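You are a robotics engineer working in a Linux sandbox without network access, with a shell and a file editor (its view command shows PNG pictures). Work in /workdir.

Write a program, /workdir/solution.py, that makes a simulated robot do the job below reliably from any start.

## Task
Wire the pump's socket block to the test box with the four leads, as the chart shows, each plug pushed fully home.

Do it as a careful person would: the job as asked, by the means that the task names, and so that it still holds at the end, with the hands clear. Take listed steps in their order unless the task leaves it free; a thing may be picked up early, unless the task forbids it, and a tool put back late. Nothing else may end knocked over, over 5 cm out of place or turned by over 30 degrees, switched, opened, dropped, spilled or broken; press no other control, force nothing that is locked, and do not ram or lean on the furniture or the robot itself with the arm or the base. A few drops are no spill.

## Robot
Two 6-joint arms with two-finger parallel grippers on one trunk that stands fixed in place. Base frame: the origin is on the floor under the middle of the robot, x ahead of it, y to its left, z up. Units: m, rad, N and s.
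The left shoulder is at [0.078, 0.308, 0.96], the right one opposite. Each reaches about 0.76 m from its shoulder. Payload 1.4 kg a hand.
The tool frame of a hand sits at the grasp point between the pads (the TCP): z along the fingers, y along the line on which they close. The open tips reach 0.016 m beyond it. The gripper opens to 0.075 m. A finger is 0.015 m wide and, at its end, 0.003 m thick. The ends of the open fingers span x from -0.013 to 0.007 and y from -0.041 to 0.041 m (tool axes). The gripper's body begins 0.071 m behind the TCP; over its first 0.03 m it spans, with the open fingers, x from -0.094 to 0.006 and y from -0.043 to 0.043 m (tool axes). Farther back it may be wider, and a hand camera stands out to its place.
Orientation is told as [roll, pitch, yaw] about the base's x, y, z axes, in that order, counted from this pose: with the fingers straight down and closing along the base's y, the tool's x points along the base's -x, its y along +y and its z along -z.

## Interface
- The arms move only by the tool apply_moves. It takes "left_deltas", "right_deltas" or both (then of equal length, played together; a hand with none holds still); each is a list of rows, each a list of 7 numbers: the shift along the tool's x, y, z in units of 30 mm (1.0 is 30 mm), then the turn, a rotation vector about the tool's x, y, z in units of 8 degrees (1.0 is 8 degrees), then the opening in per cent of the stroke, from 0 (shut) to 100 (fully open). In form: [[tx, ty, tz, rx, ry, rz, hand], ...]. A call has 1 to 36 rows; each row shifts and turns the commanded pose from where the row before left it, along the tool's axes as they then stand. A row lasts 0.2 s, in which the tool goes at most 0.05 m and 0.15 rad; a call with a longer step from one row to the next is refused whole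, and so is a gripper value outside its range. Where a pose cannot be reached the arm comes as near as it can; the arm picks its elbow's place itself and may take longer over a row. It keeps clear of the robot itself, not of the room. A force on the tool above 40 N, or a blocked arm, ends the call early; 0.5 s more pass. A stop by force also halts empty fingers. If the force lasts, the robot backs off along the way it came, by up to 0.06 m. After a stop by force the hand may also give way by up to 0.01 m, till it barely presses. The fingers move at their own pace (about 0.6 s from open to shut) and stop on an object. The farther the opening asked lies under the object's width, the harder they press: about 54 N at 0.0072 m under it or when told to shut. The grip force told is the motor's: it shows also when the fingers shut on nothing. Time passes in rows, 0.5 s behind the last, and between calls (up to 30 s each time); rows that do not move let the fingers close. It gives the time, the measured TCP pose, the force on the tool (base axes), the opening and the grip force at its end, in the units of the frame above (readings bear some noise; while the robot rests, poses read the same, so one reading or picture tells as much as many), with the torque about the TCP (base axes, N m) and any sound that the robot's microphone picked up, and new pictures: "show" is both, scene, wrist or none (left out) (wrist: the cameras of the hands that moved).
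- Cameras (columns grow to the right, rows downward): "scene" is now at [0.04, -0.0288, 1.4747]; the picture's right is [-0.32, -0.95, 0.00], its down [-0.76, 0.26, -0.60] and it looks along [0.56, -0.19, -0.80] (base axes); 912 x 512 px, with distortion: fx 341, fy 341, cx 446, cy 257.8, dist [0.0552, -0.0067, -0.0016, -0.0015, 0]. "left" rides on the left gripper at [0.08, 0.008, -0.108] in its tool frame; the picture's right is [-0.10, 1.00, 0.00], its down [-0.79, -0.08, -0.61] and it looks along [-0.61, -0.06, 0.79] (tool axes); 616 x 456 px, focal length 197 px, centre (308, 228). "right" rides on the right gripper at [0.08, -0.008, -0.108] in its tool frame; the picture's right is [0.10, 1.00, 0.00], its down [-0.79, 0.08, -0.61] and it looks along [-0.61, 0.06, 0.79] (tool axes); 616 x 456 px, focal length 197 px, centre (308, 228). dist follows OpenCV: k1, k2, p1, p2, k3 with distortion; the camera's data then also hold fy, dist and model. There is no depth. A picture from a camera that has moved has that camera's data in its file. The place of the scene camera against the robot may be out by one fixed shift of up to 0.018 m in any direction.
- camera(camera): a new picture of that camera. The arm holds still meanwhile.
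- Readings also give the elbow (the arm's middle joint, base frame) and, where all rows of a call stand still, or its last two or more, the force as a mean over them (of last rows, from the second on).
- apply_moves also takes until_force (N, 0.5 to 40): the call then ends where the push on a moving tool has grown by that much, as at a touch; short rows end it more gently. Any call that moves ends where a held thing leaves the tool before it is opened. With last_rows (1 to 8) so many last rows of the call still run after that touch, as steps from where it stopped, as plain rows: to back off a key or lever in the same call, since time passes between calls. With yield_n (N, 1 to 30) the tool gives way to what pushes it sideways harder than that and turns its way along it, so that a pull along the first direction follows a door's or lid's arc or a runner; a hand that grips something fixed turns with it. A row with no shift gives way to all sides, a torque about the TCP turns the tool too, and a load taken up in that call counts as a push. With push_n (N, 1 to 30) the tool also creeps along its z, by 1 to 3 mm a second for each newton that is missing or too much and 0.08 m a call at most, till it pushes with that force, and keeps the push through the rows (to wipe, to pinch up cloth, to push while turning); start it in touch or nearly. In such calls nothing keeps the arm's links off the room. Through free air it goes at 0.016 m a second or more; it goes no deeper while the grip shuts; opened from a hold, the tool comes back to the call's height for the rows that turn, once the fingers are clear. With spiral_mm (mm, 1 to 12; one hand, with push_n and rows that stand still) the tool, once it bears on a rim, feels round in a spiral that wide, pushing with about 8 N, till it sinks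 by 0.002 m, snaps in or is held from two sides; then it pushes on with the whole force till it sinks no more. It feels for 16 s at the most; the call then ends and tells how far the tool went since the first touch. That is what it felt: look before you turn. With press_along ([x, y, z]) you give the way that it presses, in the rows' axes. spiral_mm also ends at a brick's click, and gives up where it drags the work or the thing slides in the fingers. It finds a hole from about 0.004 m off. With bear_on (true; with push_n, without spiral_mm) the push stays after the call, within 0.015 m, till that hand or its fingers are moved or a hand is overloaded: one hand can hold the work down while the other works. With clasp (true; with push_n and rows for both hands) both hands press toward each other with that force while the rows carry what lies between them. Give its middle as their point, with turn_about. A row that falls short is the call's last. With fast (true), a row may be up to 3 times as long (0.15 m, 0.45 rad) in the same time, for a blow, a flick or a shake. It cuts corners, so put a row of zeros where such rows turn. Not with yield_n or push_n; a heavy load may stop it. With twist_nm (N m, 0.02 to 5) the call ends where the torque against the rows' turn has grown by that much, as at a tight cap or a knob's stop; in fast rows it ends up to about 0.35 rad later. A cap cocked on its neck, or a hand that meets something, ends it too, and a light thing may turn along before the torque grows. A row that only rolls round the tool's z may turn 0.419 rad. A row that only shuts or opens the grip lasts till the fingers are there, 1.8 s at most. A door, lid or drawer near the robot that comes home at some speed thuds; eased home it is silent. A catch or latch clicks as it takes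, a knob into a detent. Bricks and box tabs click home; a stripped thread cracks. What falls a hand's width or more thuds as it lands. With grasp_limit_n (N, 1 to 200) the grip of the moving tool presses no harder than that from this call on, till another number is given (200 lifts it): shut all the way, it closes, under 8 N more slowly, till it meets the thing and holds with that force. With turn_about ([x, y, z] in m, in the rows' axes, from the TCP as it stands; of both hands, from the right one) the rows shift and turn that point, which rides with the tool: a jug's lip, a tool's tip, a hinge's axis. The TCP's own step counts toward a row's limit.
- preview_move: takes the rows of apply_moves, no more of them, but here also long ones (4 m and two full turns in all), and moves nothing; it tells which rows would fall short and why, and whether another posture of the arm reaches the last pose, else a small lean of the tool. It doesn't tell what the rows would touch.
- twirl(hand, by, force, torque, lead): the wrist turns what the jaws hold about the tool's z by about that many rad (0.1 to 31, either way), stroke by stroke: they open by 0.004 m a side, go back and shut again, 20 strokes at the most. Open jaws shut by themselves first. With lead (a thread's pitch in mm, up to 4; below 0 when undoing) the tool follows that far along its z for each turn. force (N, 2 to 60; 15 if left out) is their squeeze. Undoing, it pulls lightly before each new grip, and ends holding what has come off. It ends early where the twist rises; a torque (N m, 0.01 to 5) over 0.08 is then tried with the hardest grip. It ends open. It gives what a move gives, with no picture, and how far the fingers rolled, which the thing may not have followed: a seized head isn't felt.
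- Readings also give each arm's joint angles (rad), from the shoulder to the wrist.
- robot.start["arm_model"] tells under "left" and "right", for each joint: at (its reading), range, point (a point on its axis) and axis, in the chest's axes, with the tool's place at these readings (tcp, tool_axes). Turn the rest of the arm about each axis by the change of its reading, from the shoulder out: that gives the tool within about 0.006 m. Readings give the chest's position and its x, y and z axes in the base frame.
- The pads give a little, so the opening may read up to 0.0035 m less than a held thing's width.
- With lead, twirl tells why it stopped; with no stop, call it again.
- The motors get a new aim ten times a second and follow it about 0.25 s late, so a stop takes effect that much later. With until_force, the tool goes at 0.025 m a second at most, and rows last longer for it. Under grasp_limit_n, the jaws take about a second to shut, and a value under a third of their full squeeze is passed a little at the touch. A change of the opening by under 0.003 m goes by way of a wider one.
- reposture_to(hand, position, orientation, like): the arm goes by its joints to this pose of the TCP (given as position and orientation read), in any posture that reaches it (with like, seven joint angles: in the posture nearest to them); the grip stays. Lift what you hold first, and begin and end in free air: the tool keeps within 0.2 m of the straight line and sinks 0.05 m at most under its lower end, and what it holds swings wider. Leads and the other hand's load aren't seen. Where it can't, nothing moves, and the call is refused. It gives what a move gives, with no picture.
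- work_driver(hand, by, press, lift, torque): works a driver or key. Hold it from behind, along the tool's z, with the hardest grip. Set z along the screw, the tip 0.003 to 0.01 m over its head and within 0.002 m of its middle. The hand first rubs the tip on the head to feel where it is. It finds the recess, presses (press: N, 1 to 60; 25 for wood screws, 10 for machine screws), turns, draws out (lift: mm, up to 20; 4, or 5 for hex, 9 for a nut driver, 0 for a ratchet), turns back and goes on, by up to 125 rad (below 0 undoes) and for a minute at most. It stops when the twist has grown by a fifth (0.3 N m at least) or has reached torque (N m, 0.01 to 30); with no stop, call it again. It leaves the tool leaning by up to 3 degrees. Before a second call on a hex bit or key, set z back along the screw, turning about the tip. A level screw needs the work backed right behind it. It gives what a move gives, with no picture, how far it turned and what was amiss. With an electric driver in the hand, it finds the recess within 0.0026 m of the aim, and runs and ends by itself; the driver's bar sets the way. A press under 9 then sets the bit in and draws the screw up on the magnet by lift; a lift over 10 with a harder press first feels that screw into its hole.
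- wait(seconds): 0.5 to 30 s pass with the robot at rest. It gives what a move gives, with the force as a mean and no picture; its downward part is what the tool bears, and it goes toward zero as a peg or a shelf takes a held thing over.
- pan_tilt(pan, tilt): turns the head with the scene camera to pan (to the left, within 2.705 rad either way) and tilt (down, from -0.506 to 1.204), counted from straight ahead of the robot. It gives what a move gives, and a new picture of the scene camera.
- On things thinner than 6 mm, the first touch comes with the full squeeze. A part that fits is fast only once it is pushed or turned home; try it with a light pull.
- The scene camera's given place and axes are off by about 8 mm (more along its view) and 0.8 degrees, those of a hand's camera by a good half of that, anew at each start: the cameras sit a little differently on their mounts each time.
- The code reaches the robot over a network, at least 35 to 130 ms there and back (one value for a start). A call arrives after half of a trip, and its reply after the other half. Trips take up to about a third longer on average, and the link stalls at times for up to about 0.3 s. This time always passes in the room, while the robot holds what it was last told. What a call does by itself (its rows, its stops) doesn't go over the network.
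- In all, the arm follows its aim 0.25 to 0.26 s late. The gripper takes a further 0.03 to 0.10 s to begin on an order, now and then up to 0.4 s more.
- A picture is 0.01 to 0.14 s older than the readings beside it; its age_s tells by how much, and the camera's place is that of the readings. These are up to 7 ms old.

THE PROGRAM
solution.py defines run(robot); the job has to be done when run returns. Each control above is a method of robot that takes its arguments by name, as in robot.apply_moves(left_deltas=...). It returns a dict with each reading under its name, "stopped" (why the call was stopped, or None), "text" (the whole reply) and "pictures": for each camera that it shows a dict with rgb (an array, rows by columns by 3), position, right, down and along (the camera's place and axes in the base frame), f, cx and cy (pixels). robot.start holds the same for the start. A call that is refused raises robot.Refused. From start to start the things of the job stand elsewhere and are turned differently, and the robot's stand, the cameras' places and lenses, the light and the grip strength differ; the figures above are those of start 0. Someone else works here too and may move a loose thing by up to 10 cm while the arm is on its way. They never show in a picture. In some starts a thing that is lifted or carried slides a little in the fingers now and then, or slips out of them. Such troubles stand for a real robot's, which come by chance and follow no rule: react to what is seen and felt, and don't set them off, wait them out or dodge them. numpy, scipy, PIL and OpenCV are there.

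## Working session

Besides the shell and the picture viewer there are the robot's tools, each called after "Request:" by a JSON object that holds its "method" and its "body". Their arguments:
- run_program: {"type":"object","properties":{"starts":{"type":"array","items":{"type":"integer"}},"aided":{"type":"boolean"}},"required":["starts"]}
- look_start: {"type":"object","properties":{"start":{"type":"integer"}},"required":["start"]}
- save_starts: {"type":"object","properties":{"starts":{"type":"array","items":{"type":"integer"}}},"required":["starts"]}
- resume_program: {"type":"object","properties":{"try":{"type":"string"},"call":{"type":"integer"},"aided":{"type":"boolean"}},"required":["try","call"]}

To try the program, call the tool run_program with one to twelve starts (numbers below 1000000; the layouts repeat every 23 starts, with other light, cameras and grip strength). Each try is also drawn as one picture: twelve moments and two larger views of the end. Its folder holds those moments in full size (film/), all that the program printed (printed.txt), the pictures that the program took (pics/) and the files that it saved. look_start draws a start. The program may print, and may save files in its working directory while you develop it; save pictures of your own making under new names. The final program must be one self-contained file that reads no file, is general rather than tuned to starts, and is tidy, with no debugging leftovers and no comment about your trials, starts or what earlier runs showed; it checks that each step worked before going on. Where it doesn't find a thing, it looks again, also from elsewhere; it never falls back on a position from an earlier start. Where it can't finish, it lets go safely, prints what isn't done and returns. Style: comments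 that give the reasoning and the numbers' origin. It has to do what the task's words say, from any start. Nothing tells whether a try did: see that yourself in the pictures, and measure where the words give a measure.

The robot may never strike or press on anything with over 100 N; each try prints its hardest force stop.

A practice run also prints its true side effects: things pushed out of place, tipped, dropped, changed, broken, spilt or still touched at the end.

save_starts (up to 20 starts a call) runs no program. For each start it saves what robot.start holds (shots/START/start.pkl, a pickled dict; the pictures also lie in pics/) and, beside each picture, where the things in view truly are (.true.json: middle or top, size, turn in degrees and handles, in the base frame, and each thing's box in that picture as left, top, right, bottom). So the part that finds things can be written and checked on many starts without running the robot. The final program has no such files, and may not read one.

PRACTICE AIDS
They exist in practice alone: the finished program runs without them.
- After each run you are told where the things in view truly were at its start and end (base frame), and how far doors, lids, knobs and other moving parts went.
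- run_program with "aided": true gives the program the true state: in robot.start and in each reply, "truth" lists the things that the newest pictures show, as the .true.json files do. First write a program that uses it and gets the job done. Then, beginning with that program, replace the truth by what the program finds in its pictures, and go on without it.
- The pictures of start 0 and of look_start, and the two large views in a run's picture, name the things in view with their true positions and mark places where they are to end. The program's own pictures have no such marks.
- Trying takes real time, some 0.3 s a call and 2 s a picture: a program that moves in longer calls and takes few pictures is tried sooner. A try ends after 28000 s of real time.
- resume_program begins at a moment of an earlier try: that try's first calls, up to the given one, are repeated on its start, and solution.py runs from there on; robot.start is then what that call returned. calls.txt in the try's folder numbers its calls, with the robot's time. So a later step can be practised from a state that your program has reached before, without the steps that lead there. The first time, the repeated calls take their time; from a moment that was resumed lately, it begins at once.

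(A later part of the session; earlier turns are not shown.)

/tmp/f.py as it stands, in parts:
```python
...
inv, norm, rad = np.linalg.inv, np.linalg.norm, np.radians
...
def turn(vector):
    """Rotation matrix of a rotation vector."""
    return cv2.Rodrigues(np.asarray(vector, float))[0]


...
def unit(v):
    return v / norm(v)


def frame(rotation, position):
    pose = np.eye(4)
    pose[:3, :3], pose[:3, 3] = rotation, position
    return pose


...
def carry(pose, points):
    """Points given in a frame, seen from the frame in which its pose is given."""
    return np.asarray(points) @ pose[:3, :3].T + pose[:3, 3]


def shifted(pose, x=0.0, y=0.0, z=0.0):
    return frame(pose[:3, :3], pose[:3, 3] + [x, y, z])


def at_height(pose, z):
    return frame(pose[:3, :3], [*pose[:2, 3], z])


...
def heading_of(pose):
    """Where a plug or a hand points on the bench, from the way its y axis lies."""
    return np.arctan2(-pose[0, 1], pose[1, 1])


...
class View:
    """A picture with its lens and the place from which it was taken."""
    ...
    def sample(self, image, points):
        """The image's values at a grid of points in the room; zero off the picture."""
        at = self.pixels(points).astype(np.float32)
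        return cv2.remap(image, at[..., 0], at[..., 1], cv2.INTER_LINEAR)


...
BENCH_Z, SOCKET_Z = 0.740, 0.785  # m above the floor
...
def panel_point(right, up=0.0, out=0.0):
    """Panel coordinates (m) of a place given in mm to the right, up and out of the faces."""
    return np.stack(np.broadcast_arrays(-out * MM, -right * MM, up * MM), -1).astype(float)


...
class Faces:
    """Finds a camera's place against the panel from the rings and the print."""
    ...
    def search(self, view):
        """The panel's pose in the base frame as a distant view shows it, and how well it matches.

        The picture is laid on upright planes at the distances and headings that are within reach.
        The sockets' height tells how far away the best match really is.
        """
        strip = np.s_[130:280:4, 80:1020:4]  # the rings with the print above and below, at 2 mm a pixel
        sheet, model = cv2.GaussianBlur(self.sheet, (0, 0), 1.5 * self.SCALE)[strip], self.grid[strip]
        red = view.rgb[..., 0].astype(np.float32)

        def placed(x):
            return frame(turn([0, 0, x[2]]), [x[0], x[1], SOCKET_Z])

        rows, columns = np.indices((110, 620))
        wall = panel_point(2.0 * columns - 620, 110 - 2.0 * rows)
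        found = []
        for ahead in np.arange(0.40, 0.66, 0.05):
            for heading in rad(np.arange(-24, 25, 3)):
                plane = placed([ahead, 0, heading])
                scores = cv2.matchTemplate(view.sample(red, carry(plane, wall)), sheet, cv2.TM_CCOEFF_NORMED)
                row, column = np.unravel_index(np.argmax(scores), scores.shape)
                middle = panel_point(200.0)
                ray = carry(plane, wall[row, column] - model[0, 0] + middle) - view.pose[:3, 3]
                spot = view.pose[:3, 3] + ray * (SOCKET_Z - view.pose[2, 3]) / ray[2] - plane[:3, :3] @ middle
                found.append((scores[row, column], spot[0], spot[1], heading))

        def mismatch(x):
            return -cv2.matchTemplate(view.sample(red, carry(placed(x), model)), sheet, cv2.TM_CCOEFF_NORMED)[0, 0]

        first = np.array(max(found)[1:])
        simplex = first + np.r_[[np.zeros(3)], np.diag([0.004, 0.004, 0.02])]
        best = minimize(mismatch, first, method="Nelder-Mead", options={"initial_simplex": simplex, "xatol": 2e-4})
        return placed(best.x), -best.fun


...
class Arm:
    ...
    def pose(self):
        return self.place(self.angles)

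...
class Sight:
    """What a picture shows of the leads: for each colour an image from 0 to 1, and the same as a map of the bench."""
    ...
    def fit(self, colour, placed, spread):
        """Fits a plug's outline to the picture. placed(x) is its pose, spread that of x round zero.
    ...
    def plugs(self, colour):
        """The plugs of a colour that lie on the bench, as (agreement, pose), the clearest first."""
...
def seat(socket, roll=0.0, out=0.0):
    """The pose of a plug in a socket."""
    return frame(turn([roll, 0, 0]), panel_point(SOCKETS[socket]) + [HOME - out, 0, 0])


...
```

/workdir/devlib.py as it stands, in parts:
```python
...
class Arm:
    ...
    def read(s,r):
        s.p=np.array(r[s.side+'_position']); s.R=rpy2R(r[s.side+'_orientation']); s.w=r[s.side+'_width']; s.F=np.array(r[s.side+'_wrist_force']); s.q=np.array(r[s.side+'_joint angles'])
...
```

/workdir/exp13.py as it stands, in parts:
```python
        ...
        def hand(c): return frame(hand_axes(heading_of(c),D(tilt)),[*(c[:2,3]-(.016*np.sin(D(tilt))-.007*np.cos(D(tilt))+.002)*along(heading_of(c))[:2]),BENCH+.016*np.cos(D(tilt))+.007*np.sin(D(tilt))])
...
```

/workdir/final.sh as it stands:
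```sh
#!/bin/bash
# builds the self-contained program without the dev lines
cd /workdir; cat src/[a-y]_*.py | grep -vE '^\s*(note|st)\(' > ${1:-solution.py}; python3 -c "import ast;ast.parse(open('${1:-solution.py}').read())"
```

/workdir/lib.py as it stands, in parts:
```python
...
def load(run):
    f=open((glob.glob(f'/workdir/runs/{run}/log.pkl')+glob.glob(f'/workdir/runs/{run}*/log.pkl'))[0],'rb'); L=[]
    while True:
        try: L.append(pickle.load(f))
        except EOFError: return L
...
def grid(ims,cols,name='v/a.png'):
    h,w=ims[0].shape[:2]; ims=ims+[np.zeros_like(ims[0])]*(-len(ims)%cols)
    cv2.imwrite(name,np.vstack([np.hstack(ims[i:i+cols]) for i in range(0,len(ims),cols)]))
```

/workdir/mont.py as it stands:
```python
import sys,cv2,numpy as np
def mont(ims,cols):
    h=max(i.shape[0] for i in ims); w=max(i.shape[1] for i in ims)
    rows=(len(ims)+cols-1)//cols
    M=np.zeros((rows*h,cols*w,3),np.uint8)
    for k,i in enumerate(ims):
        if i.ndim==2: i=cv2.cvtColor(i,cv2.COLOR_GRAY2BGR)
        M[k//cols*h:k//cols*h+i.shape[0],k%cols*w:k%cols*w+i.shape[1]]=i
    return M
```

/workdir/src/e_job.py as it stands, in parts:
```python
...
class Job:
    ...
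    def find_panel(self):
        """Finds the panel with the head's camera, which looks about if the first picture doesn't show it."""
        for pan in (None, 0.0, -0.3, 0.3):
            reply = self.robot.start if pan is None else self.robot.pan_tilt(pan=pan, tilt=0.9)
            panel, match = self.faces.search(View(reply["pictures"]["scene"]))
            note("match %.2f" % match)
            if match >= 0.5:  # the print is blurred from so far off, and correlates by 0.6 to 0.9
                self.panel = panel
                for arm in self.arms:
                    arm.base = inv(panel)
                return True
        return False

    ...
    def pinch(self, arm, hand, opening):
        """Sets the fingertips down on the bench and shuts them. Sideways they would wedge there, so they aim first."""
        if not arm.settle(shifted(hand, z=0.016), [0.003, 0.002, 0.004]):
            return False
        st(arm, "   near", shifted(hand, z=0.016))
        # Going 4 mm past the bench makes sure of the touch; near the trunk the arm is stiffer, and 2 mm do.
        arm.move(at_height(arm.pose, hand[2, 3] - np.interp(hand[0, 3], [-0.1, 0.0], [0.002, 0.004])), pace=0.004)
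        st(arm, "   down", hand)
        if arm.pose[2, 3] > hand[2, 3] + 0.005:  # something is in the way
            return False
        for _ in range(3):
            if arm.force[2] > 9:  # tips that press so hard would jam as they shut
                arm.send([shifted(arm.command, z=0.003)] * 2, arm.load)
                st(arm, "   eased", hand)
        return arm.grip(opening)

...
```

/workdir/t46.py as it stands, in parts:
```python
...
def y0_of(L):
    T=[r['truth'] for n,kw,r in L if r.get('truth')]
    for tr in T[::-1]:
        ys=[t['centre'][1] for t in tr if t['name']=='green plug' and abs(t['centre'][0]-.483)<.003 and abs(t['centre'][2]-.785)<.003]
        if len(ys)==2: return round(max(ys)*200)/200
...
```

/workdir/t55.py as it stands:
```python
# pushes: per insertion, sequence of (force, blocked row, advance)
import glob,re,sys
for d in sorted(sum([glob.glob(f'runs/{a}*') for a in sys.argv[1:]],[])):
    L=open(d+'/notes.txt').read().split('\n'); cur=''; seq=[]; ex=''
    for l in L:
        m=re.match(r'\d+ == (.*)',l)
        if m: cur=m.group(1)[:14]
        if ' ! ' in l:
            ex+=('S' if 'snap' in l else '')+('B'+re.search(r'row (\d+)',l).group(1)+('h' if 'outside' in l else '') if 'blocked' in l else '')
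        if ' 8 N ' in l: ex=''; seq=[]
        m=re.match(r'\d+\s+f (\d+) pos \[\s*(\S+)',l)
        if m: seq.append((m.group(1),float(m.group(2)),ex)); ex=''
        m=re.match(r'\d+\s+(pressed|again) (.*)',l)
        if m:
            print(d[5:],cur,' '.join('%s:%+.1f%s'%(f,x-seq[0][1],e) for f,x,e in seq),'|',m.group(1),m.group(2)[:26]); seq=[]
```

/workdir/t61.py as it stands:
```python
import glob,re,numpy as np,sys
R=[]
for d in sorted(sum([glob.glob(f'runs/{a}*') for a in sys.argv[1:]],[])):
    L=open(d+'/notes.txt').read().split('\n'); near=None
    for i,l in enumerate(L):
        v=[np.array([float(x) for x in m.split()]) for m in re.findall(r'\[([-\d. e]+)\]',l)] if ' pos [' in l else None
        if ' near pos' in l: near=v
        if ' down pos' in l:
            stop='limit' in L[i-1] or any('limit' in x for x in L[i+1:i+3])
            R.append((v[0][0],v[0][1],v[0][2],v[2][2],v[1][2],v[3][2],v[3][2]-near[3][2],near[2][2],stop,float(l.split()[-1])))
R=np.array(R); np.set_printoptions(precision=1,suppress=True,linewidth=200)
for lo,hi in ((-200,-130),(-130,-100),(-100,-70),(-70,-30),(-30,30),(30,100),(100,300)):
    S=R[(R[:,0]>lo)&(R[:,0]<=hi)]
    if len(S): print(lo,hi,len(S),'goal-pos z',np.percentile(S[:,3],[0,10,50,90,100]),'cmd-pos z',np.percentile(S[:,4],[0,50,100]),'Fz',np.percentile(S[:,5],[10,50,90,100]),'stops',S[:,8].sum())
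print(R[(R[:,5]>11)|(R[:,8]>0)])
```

Request:
{"method": "save_starts", "body": {"starts": [1040,1041,1042,1043,1044,1045,1046,1047,1048,1049,1050,1051,1052,1053,1054,1055,1056,1057,1058,1059]}}

```text
shots/1040: start.pkl, pics/000_scene.true.json, pics/000_right.true.json, pics/000_left.true.json
shots/1041: start.pkl, pics/000_scene.true.json, pics/000_right.true.json, pics/000_left.true.json
shots/1042: start.pkl, pics/000_scene.true.json, pics/000_right.true.json, pics/000_left.true.json
shots/1043: start.pkl, pics/000_scene.true.json, pics/000_right.true.json, pics/000_left.true.json
shots/1044: start.pkl, pics/000_scene.true.json, pics/000_right.true.json, pics/000_left.true.json
shots/1045: start.pkl, pics/000_scene.true.json, pics/000_right.true.json, pics/000_left.true.json
shots/1046: start.pkl, pics/000_scene.true.json, pics/000_right.true.json, pics/000_left.true.json
shots/1047: start.pkl, pics/000_scene.true.json, pics/000_right.true.json, pics/000_left.true.json
shots/1048: start.pkl, pics/000_scene.true.json, pics/000_right.true.json, pics/000_left.true.json
shots/1049: start.pkl, pics/000_scene.true.json, pics/000_right.true.json, pics/000_left.true.json
shots/1050: start.pkl, pics/000_scene.true.json, pics/000_right.true.json, pics/000_left.true.json
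shots/1051: start.pkl, pics/000_scene.true.json, pics/000_right.true.json, pics/000_left.true.json
shots/1052: start.pkl, pics/000_scene.true.json, pics/000_right.true.json, pics/000_left.true.json
shots/1053: start.pkl, pics/000_scene.true.json, pics/000_right.true.json, pics/000_left.true.json
shots/1054: start.pkl, pics/000_scene.true.json, pics/000_right.true.json, pics/000_left.true.json
shots/1055: start.pkl, pics/000_scene.true.json, pics/000_right.true.json, pics/000_left.true.json
shots/1056: start.pkl, pics/000_scene.true.json, pics/000_right.true.json, pics/000_left.true.json
shots/1057: start.pkl, pics/000_scene.true.json, pics/000_right.true.json, pics/000_left.true.json
shots/1058: start.pkl, pics/000_scene.true.json, pics/000_right.true.json, pics/000_left.true.json
shots/1059: start.pkl, pics/000_scene.true.json, pics/000_right.true.json, pics/000_left.true.json
```

```bash
cd /workdir; cat > t63.py <<'E'
# panel search on all start pictures: fixed height vs free height
from lib import *
import re
from t46 import y0_of
Y0={}
for d in glob.glob('runs/02[2346]_*'):
    s=int(d.split('start')[1]); 
    if s%23 not in Y0:
        y=y0_of(load(d[5:]))
        if y: Y0[s%23]=y
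def starts():
    seen=set()
    for d in sorted(glob.glob('runs/02[2-9]_*')+glob.glob('runs/03*')):
        s=int(d.split('start')[1])
        if s not in seen and os.path.exists(d+'/log.pkl'): seen.add(s); yield s,pickle.load(open(d+'/log.pkl','rb'))[2]
    for d in sorted(glob.glob('shots/*')):
        s=int(d[6:])
        if s not in seen: seen.add(s); yield s,pickle.load(open(d+'/start.pkl','rb'))
if __name__=='__main__':
    print(Y0); F=Faces(); R=[]
    strip = np.s_[130:280:4, 80:1020:4]
    sheet, model = cv2.GaussianBlur(F.sheet, (0, 0), 1.5 * F.SCALE)[strip], F.grid[strip]
    for s,st_ in starts():
        v=View(st_['pictures']['scene']); P,m=F.search(v); red=v.rgb[...,0].astype(np.float32); eye=v.pose[:3,3]
        def placed(x):
            P=frame(turn([0,0,x[2]]),[x[0],x[1],SOCKET_Z]); mid=carry(P,panel_point(200.))
            return shifted(P,*x[3]*unit(mid-eye))
        def mis(x): return -cv2.matchTemplate(v.sample(red, carry(placed(x), model)), sheet, cv2.TM_CCOEFF_NORMED)[0, 0]
        first=np.r_[P[:2,3],heading_of(P),0]
        b=minimize(mis,first,method='Nelder-Mead',options={'initial_simplex':first+np.r_[[np.zeros(4)],np.diag([.004,.004,.02,.02])],'xatol':2e-4})
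        Q=placed(b.x); y0=Y0.get(s%23,np.nan)
        e=lambda P:[*((carry(P,panel_point(200.))-[.491,y0-.2,.785])*1000),np.degrees(heading_of(P))]
        R.append([s,m,*e(P),-b.fun,*e(Q),b.x[3]*1000])
    R=np.array(R); np.save('v/pan.npy',R)
    print(len(R)); print(R[np.argsort(R[:,1])][:25]); print(np.nanmean(R,0),np.nanstd(R,0),np.nanmin(R,0),np.nanmax(R,0),sep='\n')
E
time python3 t63.py
```

```text
{17: 0.135, 4: 0.085, 3: 0.135, 12: 0.135, 19: 0.035, 15: 0.185, 11: 0.235, 6: 0.135, 14: 0.135, 9: 0.135, 10: 0.135, 18: 0.135, 21: 0.185, 20: 0.135, 7: 0.135, 16: 0.035, 1: 0.085, 8: 0.135, 22: 0.135, 5: 0.135, 13: 0.185}
139
[[ 158.      0.47   39.28  -16.4     0.     -0.35    0.91    9.64   -8.93   41.3    -0.17  -51.17]
 [1028.      0.58   39.67  -23.69    0.      0.1     0.9    16.    -14.05   33.88    0.41  -42.46]
 [1037.      0.58   37.16     nan    0.      0.3     0.92   14.63     nan   32.01    0.4   -39.49]
 [1027.      0.61   26.6    -9.76    0.     -0.37    0.91    7.75   -6.79   27.18   -0.34  -33.25]
 [   4.      0.61   15.17  -25.78    0.      0.48    0.91   -4.49  -18.31   28.74    0.64  -35.32]
 [  63.      0.63   34.89  -14.42    0.      0.88    0.91   17.17   -9.37   25.02    1.06  -30.78]
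 [1047.      0.64   24.67  -17.49    0.      1.05    0.87    8.62  -15.68   23.56    1.16  -28.88]
 [ 141.      0.65    8.86    5.84    0.     -0.13    0.92   -9.08   10.86   26.53    0.04  -32.2 ]
 [1058.      0.65   18.04     nan    0.      0.31    0.93   -0.63     nan   26.2     0.4   -32.33]
 [1011.      0.65   14.05   13.08    0.      0.78    0.9    -3.35   16.14   25.85    0.86  -31.39]
 [1000.      0.65   22.3   -10.48    0.     -0.13    0.89    4.6    -9.91   26.75   -0.19  -32.35]
 [  56.      0.66    4.97    5.47    0.     -0.59    0.8    -7.18    5.33   18.66   -0.51  -22.5 ]
 [  32.      0.66   13.46  -27.98    0.     -0.28    0.92   -3.41  -24.16   24.75   -0.18  -30.23]
 [1023.      0.66   43.71    2.32    0.     -1.5     0.89   26.      2.79   26.05   -1.53  -31.83]
 [  10.      0.66   17.03  -15.63    0.     -0.29    0.91    1.66  -11.36   22.73   -0.22  -27.7 ]
 [1043.      0.68    8.22   -7.56    0.      0.27    0.9    -6.88   -3.7    22.58    0.38  -27.37]
 [  31.      0.68   12.93  -10.97    0.     -0.06    0.92   -1.25   -7.62   21.22    0.06  -25.8 ]
 [  16.      0.68   20.4    -8.55    0.     -0.1     0.91    5.15   -1.05   22.17    0.1   -27.37]
 [1026.      0.69   34.61   -4.79    0.      0.35    0.91   18.14   -1.53   23.38    0.46  -28.82]
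 [1032.      0.69    9.49   11.19    0.     -0.79    0.91   -4.42   15.33   20.33   -0.72  -24.75]
 [ 156.      0.69   16.59  -13.22    0.      0.31    0.84    4.25  -11.43   18.37    0.37  -22.35]
 [  66.      0.7    28.03   -0.31    0.     -0.14    0.92   12.69    3.24   22.53   -0.04  -27.55]
 [   0.      0.71   18.54     nan    0.      0.73    0.9     4.74     nan   20.71    0.77  -25.07]
 [  44.      0.72   18.38    0.43    0.     -1.14    0.9     6.56    2.41   17.4    -1.15  -21.22]
 [  57.      0.72    0.91  -11.15    0.     -0.03    0.9   -12.06  -11.04   20.08   -0.12  -24.16]]
[478.14   0.8   11.26  -2.08   0.    -0.11   0.9    3.93  -0.8   10.93  -0.07 -13.32]
[482.19   0.09  11.1   10.41   0.     0.58   0.02   9.15   9.85   9.47   0.59  11.59]
[  0.     0.47 -21.59 -31.51   0.    -1.64   0.8  -31.93 -29.42 -13.6   -1.63 -51.17]
[1059.      0.92   43.71   24.23    0.      1.1     0.93   26.     24.6    41.3     1.16   16.75]
real	4m46.981s
user	4m43.567s
sys	0m0.784s
```

```bash
cd /workdir; python3 - <<'E'
p='src/b_panel.py'; s=open(p).read()
def rep(old,new):
    global s
    assert s.count(old)==1,old; s=s.replace(old,new)
rep('''        The picture is laid on upright planes at the distances and headings that are within reach.
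        The sockets' height tells how far away the best match really is.
        """''','''        The picture is laid on upright planes at the distances and headings that are within reach.
        The sockets' height tells about how far away the best match is; as the camera's own height
        may be out by centimetres, the panel's size in the picture has the last word.
        """''')
rep('''        red = view.rgb[..., 0].astype(np.float32)

        def placed(x):
            return frame(turn([0, 0, x[2]]), [x[0], x[1], SOCKET_Z])
''','''        red, eye, middle = view.rgb[..., 0].astype(np.float32), view.pose[:3, 3], panel_point(200.0)

        def placed(x, y, heading, farther=0.0):
            pose = frame(turn([0, 0, heading]), [x, y, SOCKET_Z])
            return shifted(pose, *farther * unit(carry(pose, middle) - eye))
''')
rep('''                plane = placed([ahead, 0, heading])
''','''                plane = placed(ahead, 0, heading)
''')
rep('''                middle = panel_point(200.0)
                ray = carry(plane, wall[row, column] - model[0, 0] + middle) - view.pose[:3, 3]
                spot = view.pose[:3, 3] + ray * (SOCKET_Z - view.pose[2, 3]) / ray[2] - plane[:3, :3] @ middle
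''','''                ray = carry(plane, wall[row, column] - model[0, 0] + middle) - eye
                spot = eye + ray * (SOCKET_Z - eye[2]) / ray[2] - plane[:3, :3] @ middle
''')
rep('''carry(placed(x), model)), sheet''','''carry(placed(*x), model)), sheet''')
rep('''        first = np.array(max(found)[1:])
        simplex = first + np.r_[[np.zeros(3)], np.diag([0.004, 0.004, 0.02])]
        best = minimize(mismatch, first, method="Nelder-Mead", options={"initial_simplex": simplex, "xatol": 2e-4})
        return placed(best.x), -best.fun
''','''        def refined(first):
            simplex = first + np.r_[[np.zeros(4)], np.diag([0.004, 0.004, 0.02, 0.02])]
            return minimize(mismatch, first, method="Nelder-Mead", options={"initial_simplex": simplex, "xatol": 2e-4})

        fits = [refined(np.array([*max(found)[1:], farther])) for farther in (-0.04, 0.0, 0.04)]
        best = min(fits, key=lambda fit: fit.fun)
        return at_height(placed(*best.x), SOCKET_Z), -best.fun
''')
open(p,'w').write(s)
p='src/e_job.py'; s=open(p).read()
rep('''# the print is blurred from so far off, and correlates by 0.6 to 0.9''','''# the print is blurred from so far off, and correlates by 0.8 to 0.9''')
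open(p,'w').write(s)
E
cat > t64.py <<'E'
from t63 import *
F=Faces(); R=[]; k=int(sys.argv[1])
for i,(s,st_) in enumerate(starts()):
    if i%2!=k: continue
    v=View(st_['pictures']['scene']); t=time.time(); P,m=F.search(v); y0=Y0.get(s%23,np.nan)
    R.append([s,m,*((carry(P,panel_point(200.))-[.491,y0-.2,.785])*1000)[:2],np.degrees(heading_of(P)),time.time()-t])
R=np.array(R); print(len(R)); print(R[np.argsort(R[:,1])][:4]); print(np.nanmean(R,0),np.nanstd(R,0),np.nanmin(R,0),np.nanmax(R,0),sep='\n')
E
(python3 t64.py 0 > /tmp/a0 &  python3 t64.py 1 > /tmp/a1; wait); cat /tmp/a0 /tmp/a1; ./final.sh /tmp/f.py; awk 'length>120' /tmp/f.py
```

```text
70
[[  56.      0.8    -7.09    5.35   -0.5     2.55]
 [ 156.      0.84    4.28  -11.45    0.38    2.4 ]
 [1033.      0.85   -2.18   15.57   -0.79    3.54]
 [1005.      0.85    9.18   15.99   -0.42    2.45]]
[474.44   0.9    3.88   0.64   0.01   2.86]
[482.82   0.02   9.85   9.94   0.63   0.45]
[  0.     0.8  -31.86 -18.36  -1.52   2.27]
[1059.      0.93   26.06   22.02    1.16    3.87]
69
[[1030.      0.8     5.75   -7.42    0.13    3.45]
 [  64.      0.83    5.39    5.     -0.24    2.48]
 [  18.      0.83   14.49   -0.37    0.89    2.83]
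 [   7.      0.84   -3.34   -9.38   -0.05    2.46]]
[481.9    0.9    4.03  -2.28  -0.15   2.86]
[481.53   0.03   8.37   9.53   0.53   0.46]
[  2.     0.8  -15.61 -29.43  -1.62   2.13]
[1058.      0.93   24.06   24.59    0.89    3.91]
```

```bash
cd /workdir; cat > t65.py <<'E'
import glob,re,numpy as np,sys,collections
np.set_printoptions(precision=2,suppress=True,linewidth=200)
D=collections.defaultdict(list)
for d in sorted(sum([glob.glob(f'runs/{a}*') for a in sys.argv[1:]],[])):
    try: L=open(d+'/notes.txt').read().split('\n')
    except: continue
    col=''; seat=collections.defaultdict(list)
    for l in L:
        m=re.match(r'\d+ == (\w+)',l)
        if m: col=m[1]
        m=re.match(r'\d+ (left|right) n (\d+)',l)
        if m: D['n'].append((int(m[2]),d))
        m=re.search(r'hover \(.*?\) (\S+)',l)
        if m: D['hover '+col].append((float(m[1]),d))
        m=re.search(r'in hand \[.*\] (\S+) ahead',l)
        if m: D['inhand '+col].append((float(m[1]),d))
        m=re.search(r'align (\d+)',l)
        if m: D['align'].append((int(m[1]),d))
        m=re.search(r'shut pos.* w (\S+)',l)
        if m: D['w'].append((float(m[1])*1000,d))
        m=re.search(r'(\d+)\s+seated (.*?) \[\s*(\S+?)\s*\] (\S+)',l)
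        if m: seat[m[1],m[2]].append((float(m[4]),float(m[3])))
    for k,v in seat.items():
        D['seated best'].append((max(v)[0],d)); D['seated out'].append((-min(o for a,o in v),d))
for k,v in sorted(D.items()):
    v.sort(); x=np.array([a for a,_ in v]); print(k,len(x),np.percentile(x,[0,1,5,50,95,100]),[(a,b[5:]) for a,b in v[:4]])
E
python3 t65.py 022 023 024 025 026 027; python3 t55.py 027 | grep -v True; python3 t61.py 027; grep -c -E "MISSED|PUT BACK|LOST|SNAG|PARK FAIL" runs/027*/notes.txt
```

```text
align 2689 [ 3.  4.  6. 15. 20. 25.] [(3, '022_start12'), (3, '022_start12'), (3, '022_start12'), (3, '022_start12')]
hover blue 184 [0.05 0.07 0.53 0.83 0.87 0.93] [(0.05, '023_start8'), (0.06, '023_start8'), (0.07, '023_start8'), (0.07, '023_start8')]
hover green 150 [0.64 0.67 0.7  0.75 0.81 0.83] [(0.64, '025_start122'), (0.66, '025_start131'), (0.69, '022_start7'), (0.69, '025_start131')]
hover red 172 [0.73 0.77 0.82 0.86 0.89 0.92] [(0.73, '024_start35'), (0.77, '023_start21'), (0.77, '024_start35'), (0.79, '023_start21')]
hover yellow 173 [0.69 0.79 0.83 0.86 0.89 0.92] [(0.69, '024_start31'), (0.78, '026_start55'), (0.79, '024_start44'), (0.79, '026_start52')]
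inhand blue 163 [0.   0.59 0.69 0.82 0.86 0.91] [(0.0, '023_start29'), (0.59, '023_start13'), (0.59, '023_start13'), (0.65, '024_start44')]
inhand green 163 [0.   0.44 0.52 0.69 0.79 0.81] [(0.0, '023_start22'), (0.42, '024_start37'), (0.46, '025_start134'), (0.48, '025_start131')]
inhand red 171 [0.   0.59 0.73 0.83 0.87 0.94] [(0.0, '023_start15'), (0.58, '024_start44'), (0.6, '024_start44'), (0.67, '023_start21')]
inhand yellow 157 [0.03 0.68 0.77 0.82 0.86 0.91] [(0.03, '024_start38'), (0.63, '023_start13'), (0.72, '024_start44'), (0.76, '022_start11')]
n 138 [ 6.    6.    6.85  8.    8.   10.  ] [(6, '022_start41'), (6, '023_start13'), (6, '023_start21'), (6, '024_start37')]
seated best 606 [0.69 0.73 0.77 0.82 0.85 0.88] [(0.69, '023_start21'), (0.71, '026_start55'), (0.72, '025_start117'), (0.72, '026_start55')]
seated out 606 [-4.2  -3.59 -2.7  -0.3   3.5   5.3 ] [(-4.2, '024_start40'), (-4.1, '026_start63'), (-3.8, '025_start115'), (-3.8, '027_start141')]
w 644 [ 0.7  11.34 11.5  11.9  12.6  29.2 ] [(0.7, '023_start8'), (1.7, '023_start8'), (2.0, '023_start8'), (9.6, '024_start31')]
027_start141 yellow 12 uF 17:+0.0B5 20:+0.6B11 22:+1.3B12 24:+0.9B13 24:+1.2B13 | pressed [ 7.9  0.2 -0.4] False
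027_start141 again 12 uF 0. 17:+0.0B9 20:+3.2SB11 20:+4.1B11 22:+4.3B12 | again 5.8 pos [ -21.4 -374.9   1
027_start156 red U 17:+0.0 20:+1.8 22:+4.0 24:+5.2 24:+5.3 | pressed [ 6.9 -0.  -0.8] False
027_start156 again U 0.006 17:+0.0B8 20:+4.6SB10 20:+5.0B10 22:+5.0B11 | again 7.0 pos [-22.1 -45.1  12.5
-130 -100 1 goal-pos z [-1.4 -1.4 -1.4 -1.4 -1.4] cmd-pos z [-11.1 -11.1 -11.1] Fz [7.5 7.5 7.5 7.5] stops 0.0
-100 -70 6 goal-pos z [-0.5 -0.4  0.2  0.5  0.5] cmd-pos z [-13.1 -10.7 -10. ] Fz [5.  5.3 6.  6.3] stops 0.0
-70 -30 8 goal-pos z [-0.6 -0.5  0.2  0.9  1.1] cmd-pos z [-16.2 -12.4 -11.3] Fz [4.7 5.6 8.8 9.2] stops 0.0
-30 30 21 goal-pos z [-3.  -1.1  0.6  0.9  1. ] cmd-pos z [-21.8 -13.6  -9.3] Fz [ 4.4  5.7  8.4 10.7] stops 0.0
30 100 36 goal-pos z [-2.2  0.2  0.8  1.7  2.3] cmd-pos z [-24.4 -16.3 -11.5] Fz [3.4 4.9 6.6 8.2] stops 0.0
100 300 36 goal-pos z [-5.1 -2.8  1.2  2.5  3. ] cmd-pos z [-30.8 -21.4 -14.7] Fz [3.  4.2 5.5 7. ] stops 0.0
[]
runs/027_start139/notes.txt:0
runs/027_start141/notes.txt:0
runs/027_start143/notes.txt:0
runs/027_start144/notes.txt:0
runs/027_start147/notes.txt:0
runs/027_start148/notes.txt:0
runs/027_start152/notes.txt:2
runs/027_start153/notes.txt:0
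runs/027_start155/notes.txt:0
runs/027_start156/notes.txt:0
runs/027_start158/notes.txt:0
```

```bash
cd /workdir; grep -B8 -A3 -E "MISSED|PUT BACK|LOST|SNAG|PARK FAIL" runs/027_start152/notes.txt | grep -v -e align -e 'doubt [4-9]' | cut -c1-200; cat > t66.py <<'E'
# colour robustness on the start pictures of the hands
from t63 import *
k=int(sys.argv[1]); R=[]
for i,d in enumerate(sorted(glob.glob('shots/*'))):
    if i%2!=k: continue
    s=int(d[6:]); S=pickle.load(open(d+'/start.pkl','rb')); y0=Y0.get(s%23,.135)
    for side,cols in (('left',('green','blue')),('right',('red','yellow'))):
        v=View(S['pictures'][side]); v.pose=shifted(v.pose,-.491,-y0,-.785)
        T=json.load(open(f'{d}/pics/000_{side}.true.json')); T=T if isinstance(T,list) else T.get('things',T)
        sg=Sight(v,[])
        for c in cols:
            tr=[np.array(t['centre'])-[.491,y0,.785] for t in T if t['name']==c+' plug']
            fits=sg.plugs(c)
            for p in tr:
                near=[a for a,q in fits if norm(q[:2,3]-p[:2])<.05]
                R.append((s,c,round(float(norm(p-v.pose[:3,3])),2),round(max(near,default=0),2)))
pickle.dump(R,open(f'/tmp/c{k}.pkl','wb'))
E
(python3 t66.py 0 &  python3 t66.py 1; wait); python3 - <<'E'
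import pickle,numpy as np
R=pickle.load(open('/tmp/c0.pkl','rb'))+pickle.load(open('/tmp/c1.pkl','rb'))
for c in ('green','blue','red','yellow'):
    best={}
    for s,cc,d,a in R:
        if cc==c and d<.56: best[s]=max(best.get(s,(0,0)),(a,d))
    v=sorted((a,d,s) for s,(a,d) in best.items()); print(c,len(v),np.percentile([a for a,_,_ in v],[5,25,50,75]),v[:12])
E
```

```text
304    seen blue (240,212,-38 h28) 0.88 38 doubt 0.0
304    orders [1. 4.] [0.5 inf] []
304    truth 
304   do fit_plug 0.00 left ['(214,260,-38 h28)', '(205,256,-26 h18)']
307    hover (218,262,-38 h29) 0.78 truth 
309    near pos [210.1 258.8  -7.2] cmd-pos [  0.6   2.8 -11.5  -0.3  -0.   -0.4] goal-pos [-1.1  0.7 -2.6 -0.2  0.1  0.4] F [-7.1 -1.7  1.9] w 0.0278
311    down pos [211.1 259.8 -20.8] cmd-pos [ -6.2   1.3 -27.   -0.3   1.5  -0.2] goal-pos [-2.1 -0.3 -5.   0.   0.6  0.6] F [-7.6 -1.7  4.9] w 0.0278
311    MISSED pos [211.1 259.8 -20.8] cmd-pos [ -6.2   1.3 -27.   -0.3   1.5  -0.2]  F [-7.6 -1.7  4.9] w 0.0278
314 == blue V
316 view left (60,195,130 h-35)
317    seen blue (218,260,-38 h28) 0.88 38 doubt 0.0
--
336    orders [0.3 0.4] [0.1 0.2] []
336    truth 
336   do fit_plug 0.00 left ['(177,245,-38 h18)', '(168,242,-26 h18)']
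339    hover (181,247,-38 h18) 0.81 truth 
343    near pos [172.5 243.6 -11.4] cmd-pos [12.   5.6 24.6  0.4 -3.   1. ] goal-pos [-1.2  0.2  1.6  0.   0.5  0.1] F [ 4.2 -0.5 -2.1] w 0.026
345    down pos [173.6 244.  -20.7] cmd-pos [ -5.7   3.2 -22.4   0.    0.9   0.9] goal-pos [-2.3 -0.2 -5.1  0.   0.6 -0. ] F [-4.4 -0.6  3.7] w 0.026
345    MISSED pos [173.6 244.  -20.7] cmd-pos [ -5.7   3.2 -22.4   0.    0.9   0.9]  F [-4.4 -0.6  3.7] w 0.026
348 == blue V
350 view left (60,195,130 h-35)
351    seen blue (177,245,-38 h17) 0.89 38 doubt 0.0
green 48 [0.     0.715  0.74   0.7725] [(0, 0.54, 1011), (0, 0.54, 1034), (0, 0.55, 32), (0, 0.55, 1022), (0, 0.55, 1045), (np.float64(0.49), 0.53, 36), (np.float64(0.5), 0.53, 1048), (np.float64(0.52), 0.54, 22), (np.float64(0.55), 0.53, 1002), (np.float64(0.58), 0.55, 1044), (np.float64(0.6), 0.53, 13), (np.float64(0.7), 0.55, 1021)]
blue 49 [0.79 0.81 0.83 0.84] [(np.float64(0.78), 0.54, 10), (np.float64(0.78), 0.54, 33), (np.float64(0.79), 0.54, 30), (np.float64(0.79), 0.55, 1028), (np.float64(0.8), 0.48, 3), (np.float64(0.8), 0.52, 0), (np.float64(0.8), 0.55, 1005), (np.float64(0.8), 0.55, 1051), (np.float64(0.81), 0.5, 1058), (np.float64(0.81), 0.53, 16), (np.float64(0.81), 0.53, 38), (np.float64(0.81), 0.53, 1045)]
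red 19 [0.794 0.83  0.84  0.85 ] [(np.float64(0.65), 0.53, 30), (np.float64(0.81), 0.52, 15), (np.float64(0.81), 0.52, 1027), (np.float64(0.81), 0.55, 1012), (np.float64(0.83), 0.54, 11), (np.float64(0.83), 0.54, 34), (np.float64(0.83), 0.54, 1000), (np.float64(0.83), 0.54, 1058), (np.float64(0.83), 0.55, 5), (np.float64(0.84), 0.52, 1050), (np.float64(0.84), 0.54, 0), (np.float64(0.84), 0.54, 23)]
yellow 9 [0.82 0.82 0.83 0.84] [(np.float64(0.82), 0.52, 1022), (np.float64(0.82), 0.54, 36), (np.float64(0.82), 0.54, 1002), (np.float64(0.82), 0.54, 1025), (np.float64(0.83), 0.49, 1045), (np.float64(0.83), 0.54, 1048), (np.float64(0.84), 0.54, 13), (np.float64(0.85), 0.49, 10), (np.float64(0.85), 0.49, 33)]
```

```bash
cd /workdir; python3 - <<'E'
p='src/e_job.py'; s=open(p).read()
old='''        if arm.pose[2, 3] > hand[2, 3] + 0.005:  # something is in the way
'''
new='''        if arm.pose[2, 3] > hand[2, 3] + 0.008:  # more than the arm's error at full reach: a tip is on a barrel
'''
assert old in s; open(p,'w').write(s.replace(old,new))
E
./final.sh; awk 'length>120' solution.py; wc -l solution.py; grep -nE "note\(|st\(arm|truth|pickle|open\(|SPY|pp\(" solution.py; python3 -c "import solution"; rm -rf src_028; cp -r src src_028; python3 - <<'E'
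import ast,re
s=open('/workdir/solution.py').read(); t=ast.parse(s)
names=[n.name for n in ast.walk(t) if isinstance(n,(ast.FunctionDef,ast.ClassDef))]+[x.id for n in t.body if isinstance(n,ast.Assign) for tg in n.targets for x in ast.walk(tg) if isinstance(x,ast.Name)]+[a.asname or a.name for n in t.body if isinstance(n,(ast.Import,ast.ImportFrom)) for a in n.names]
print('unused:',[n for n in names if len(re.findall(r'\b'+n+r'\b',s))<2])
for f in ast.walk(t):
    if isinstance(f,ast.FunctionDef):
        st={x.id for x in ast.walk(f) if isinstance(x,ast.Name) and isinstance(x.ctx,ast.Store)}|{a.arg for a in f.args.args}; ld={x.id for x in ast.walk(f) if isinstance(x,ast.Name) and isinstance(x.ctx,ast.Load)}
        if st-ld-{'_','self'}: print(f.name,st-ld-{'_','self'})
E
```

```text
1603 solution.py
unused: []
```

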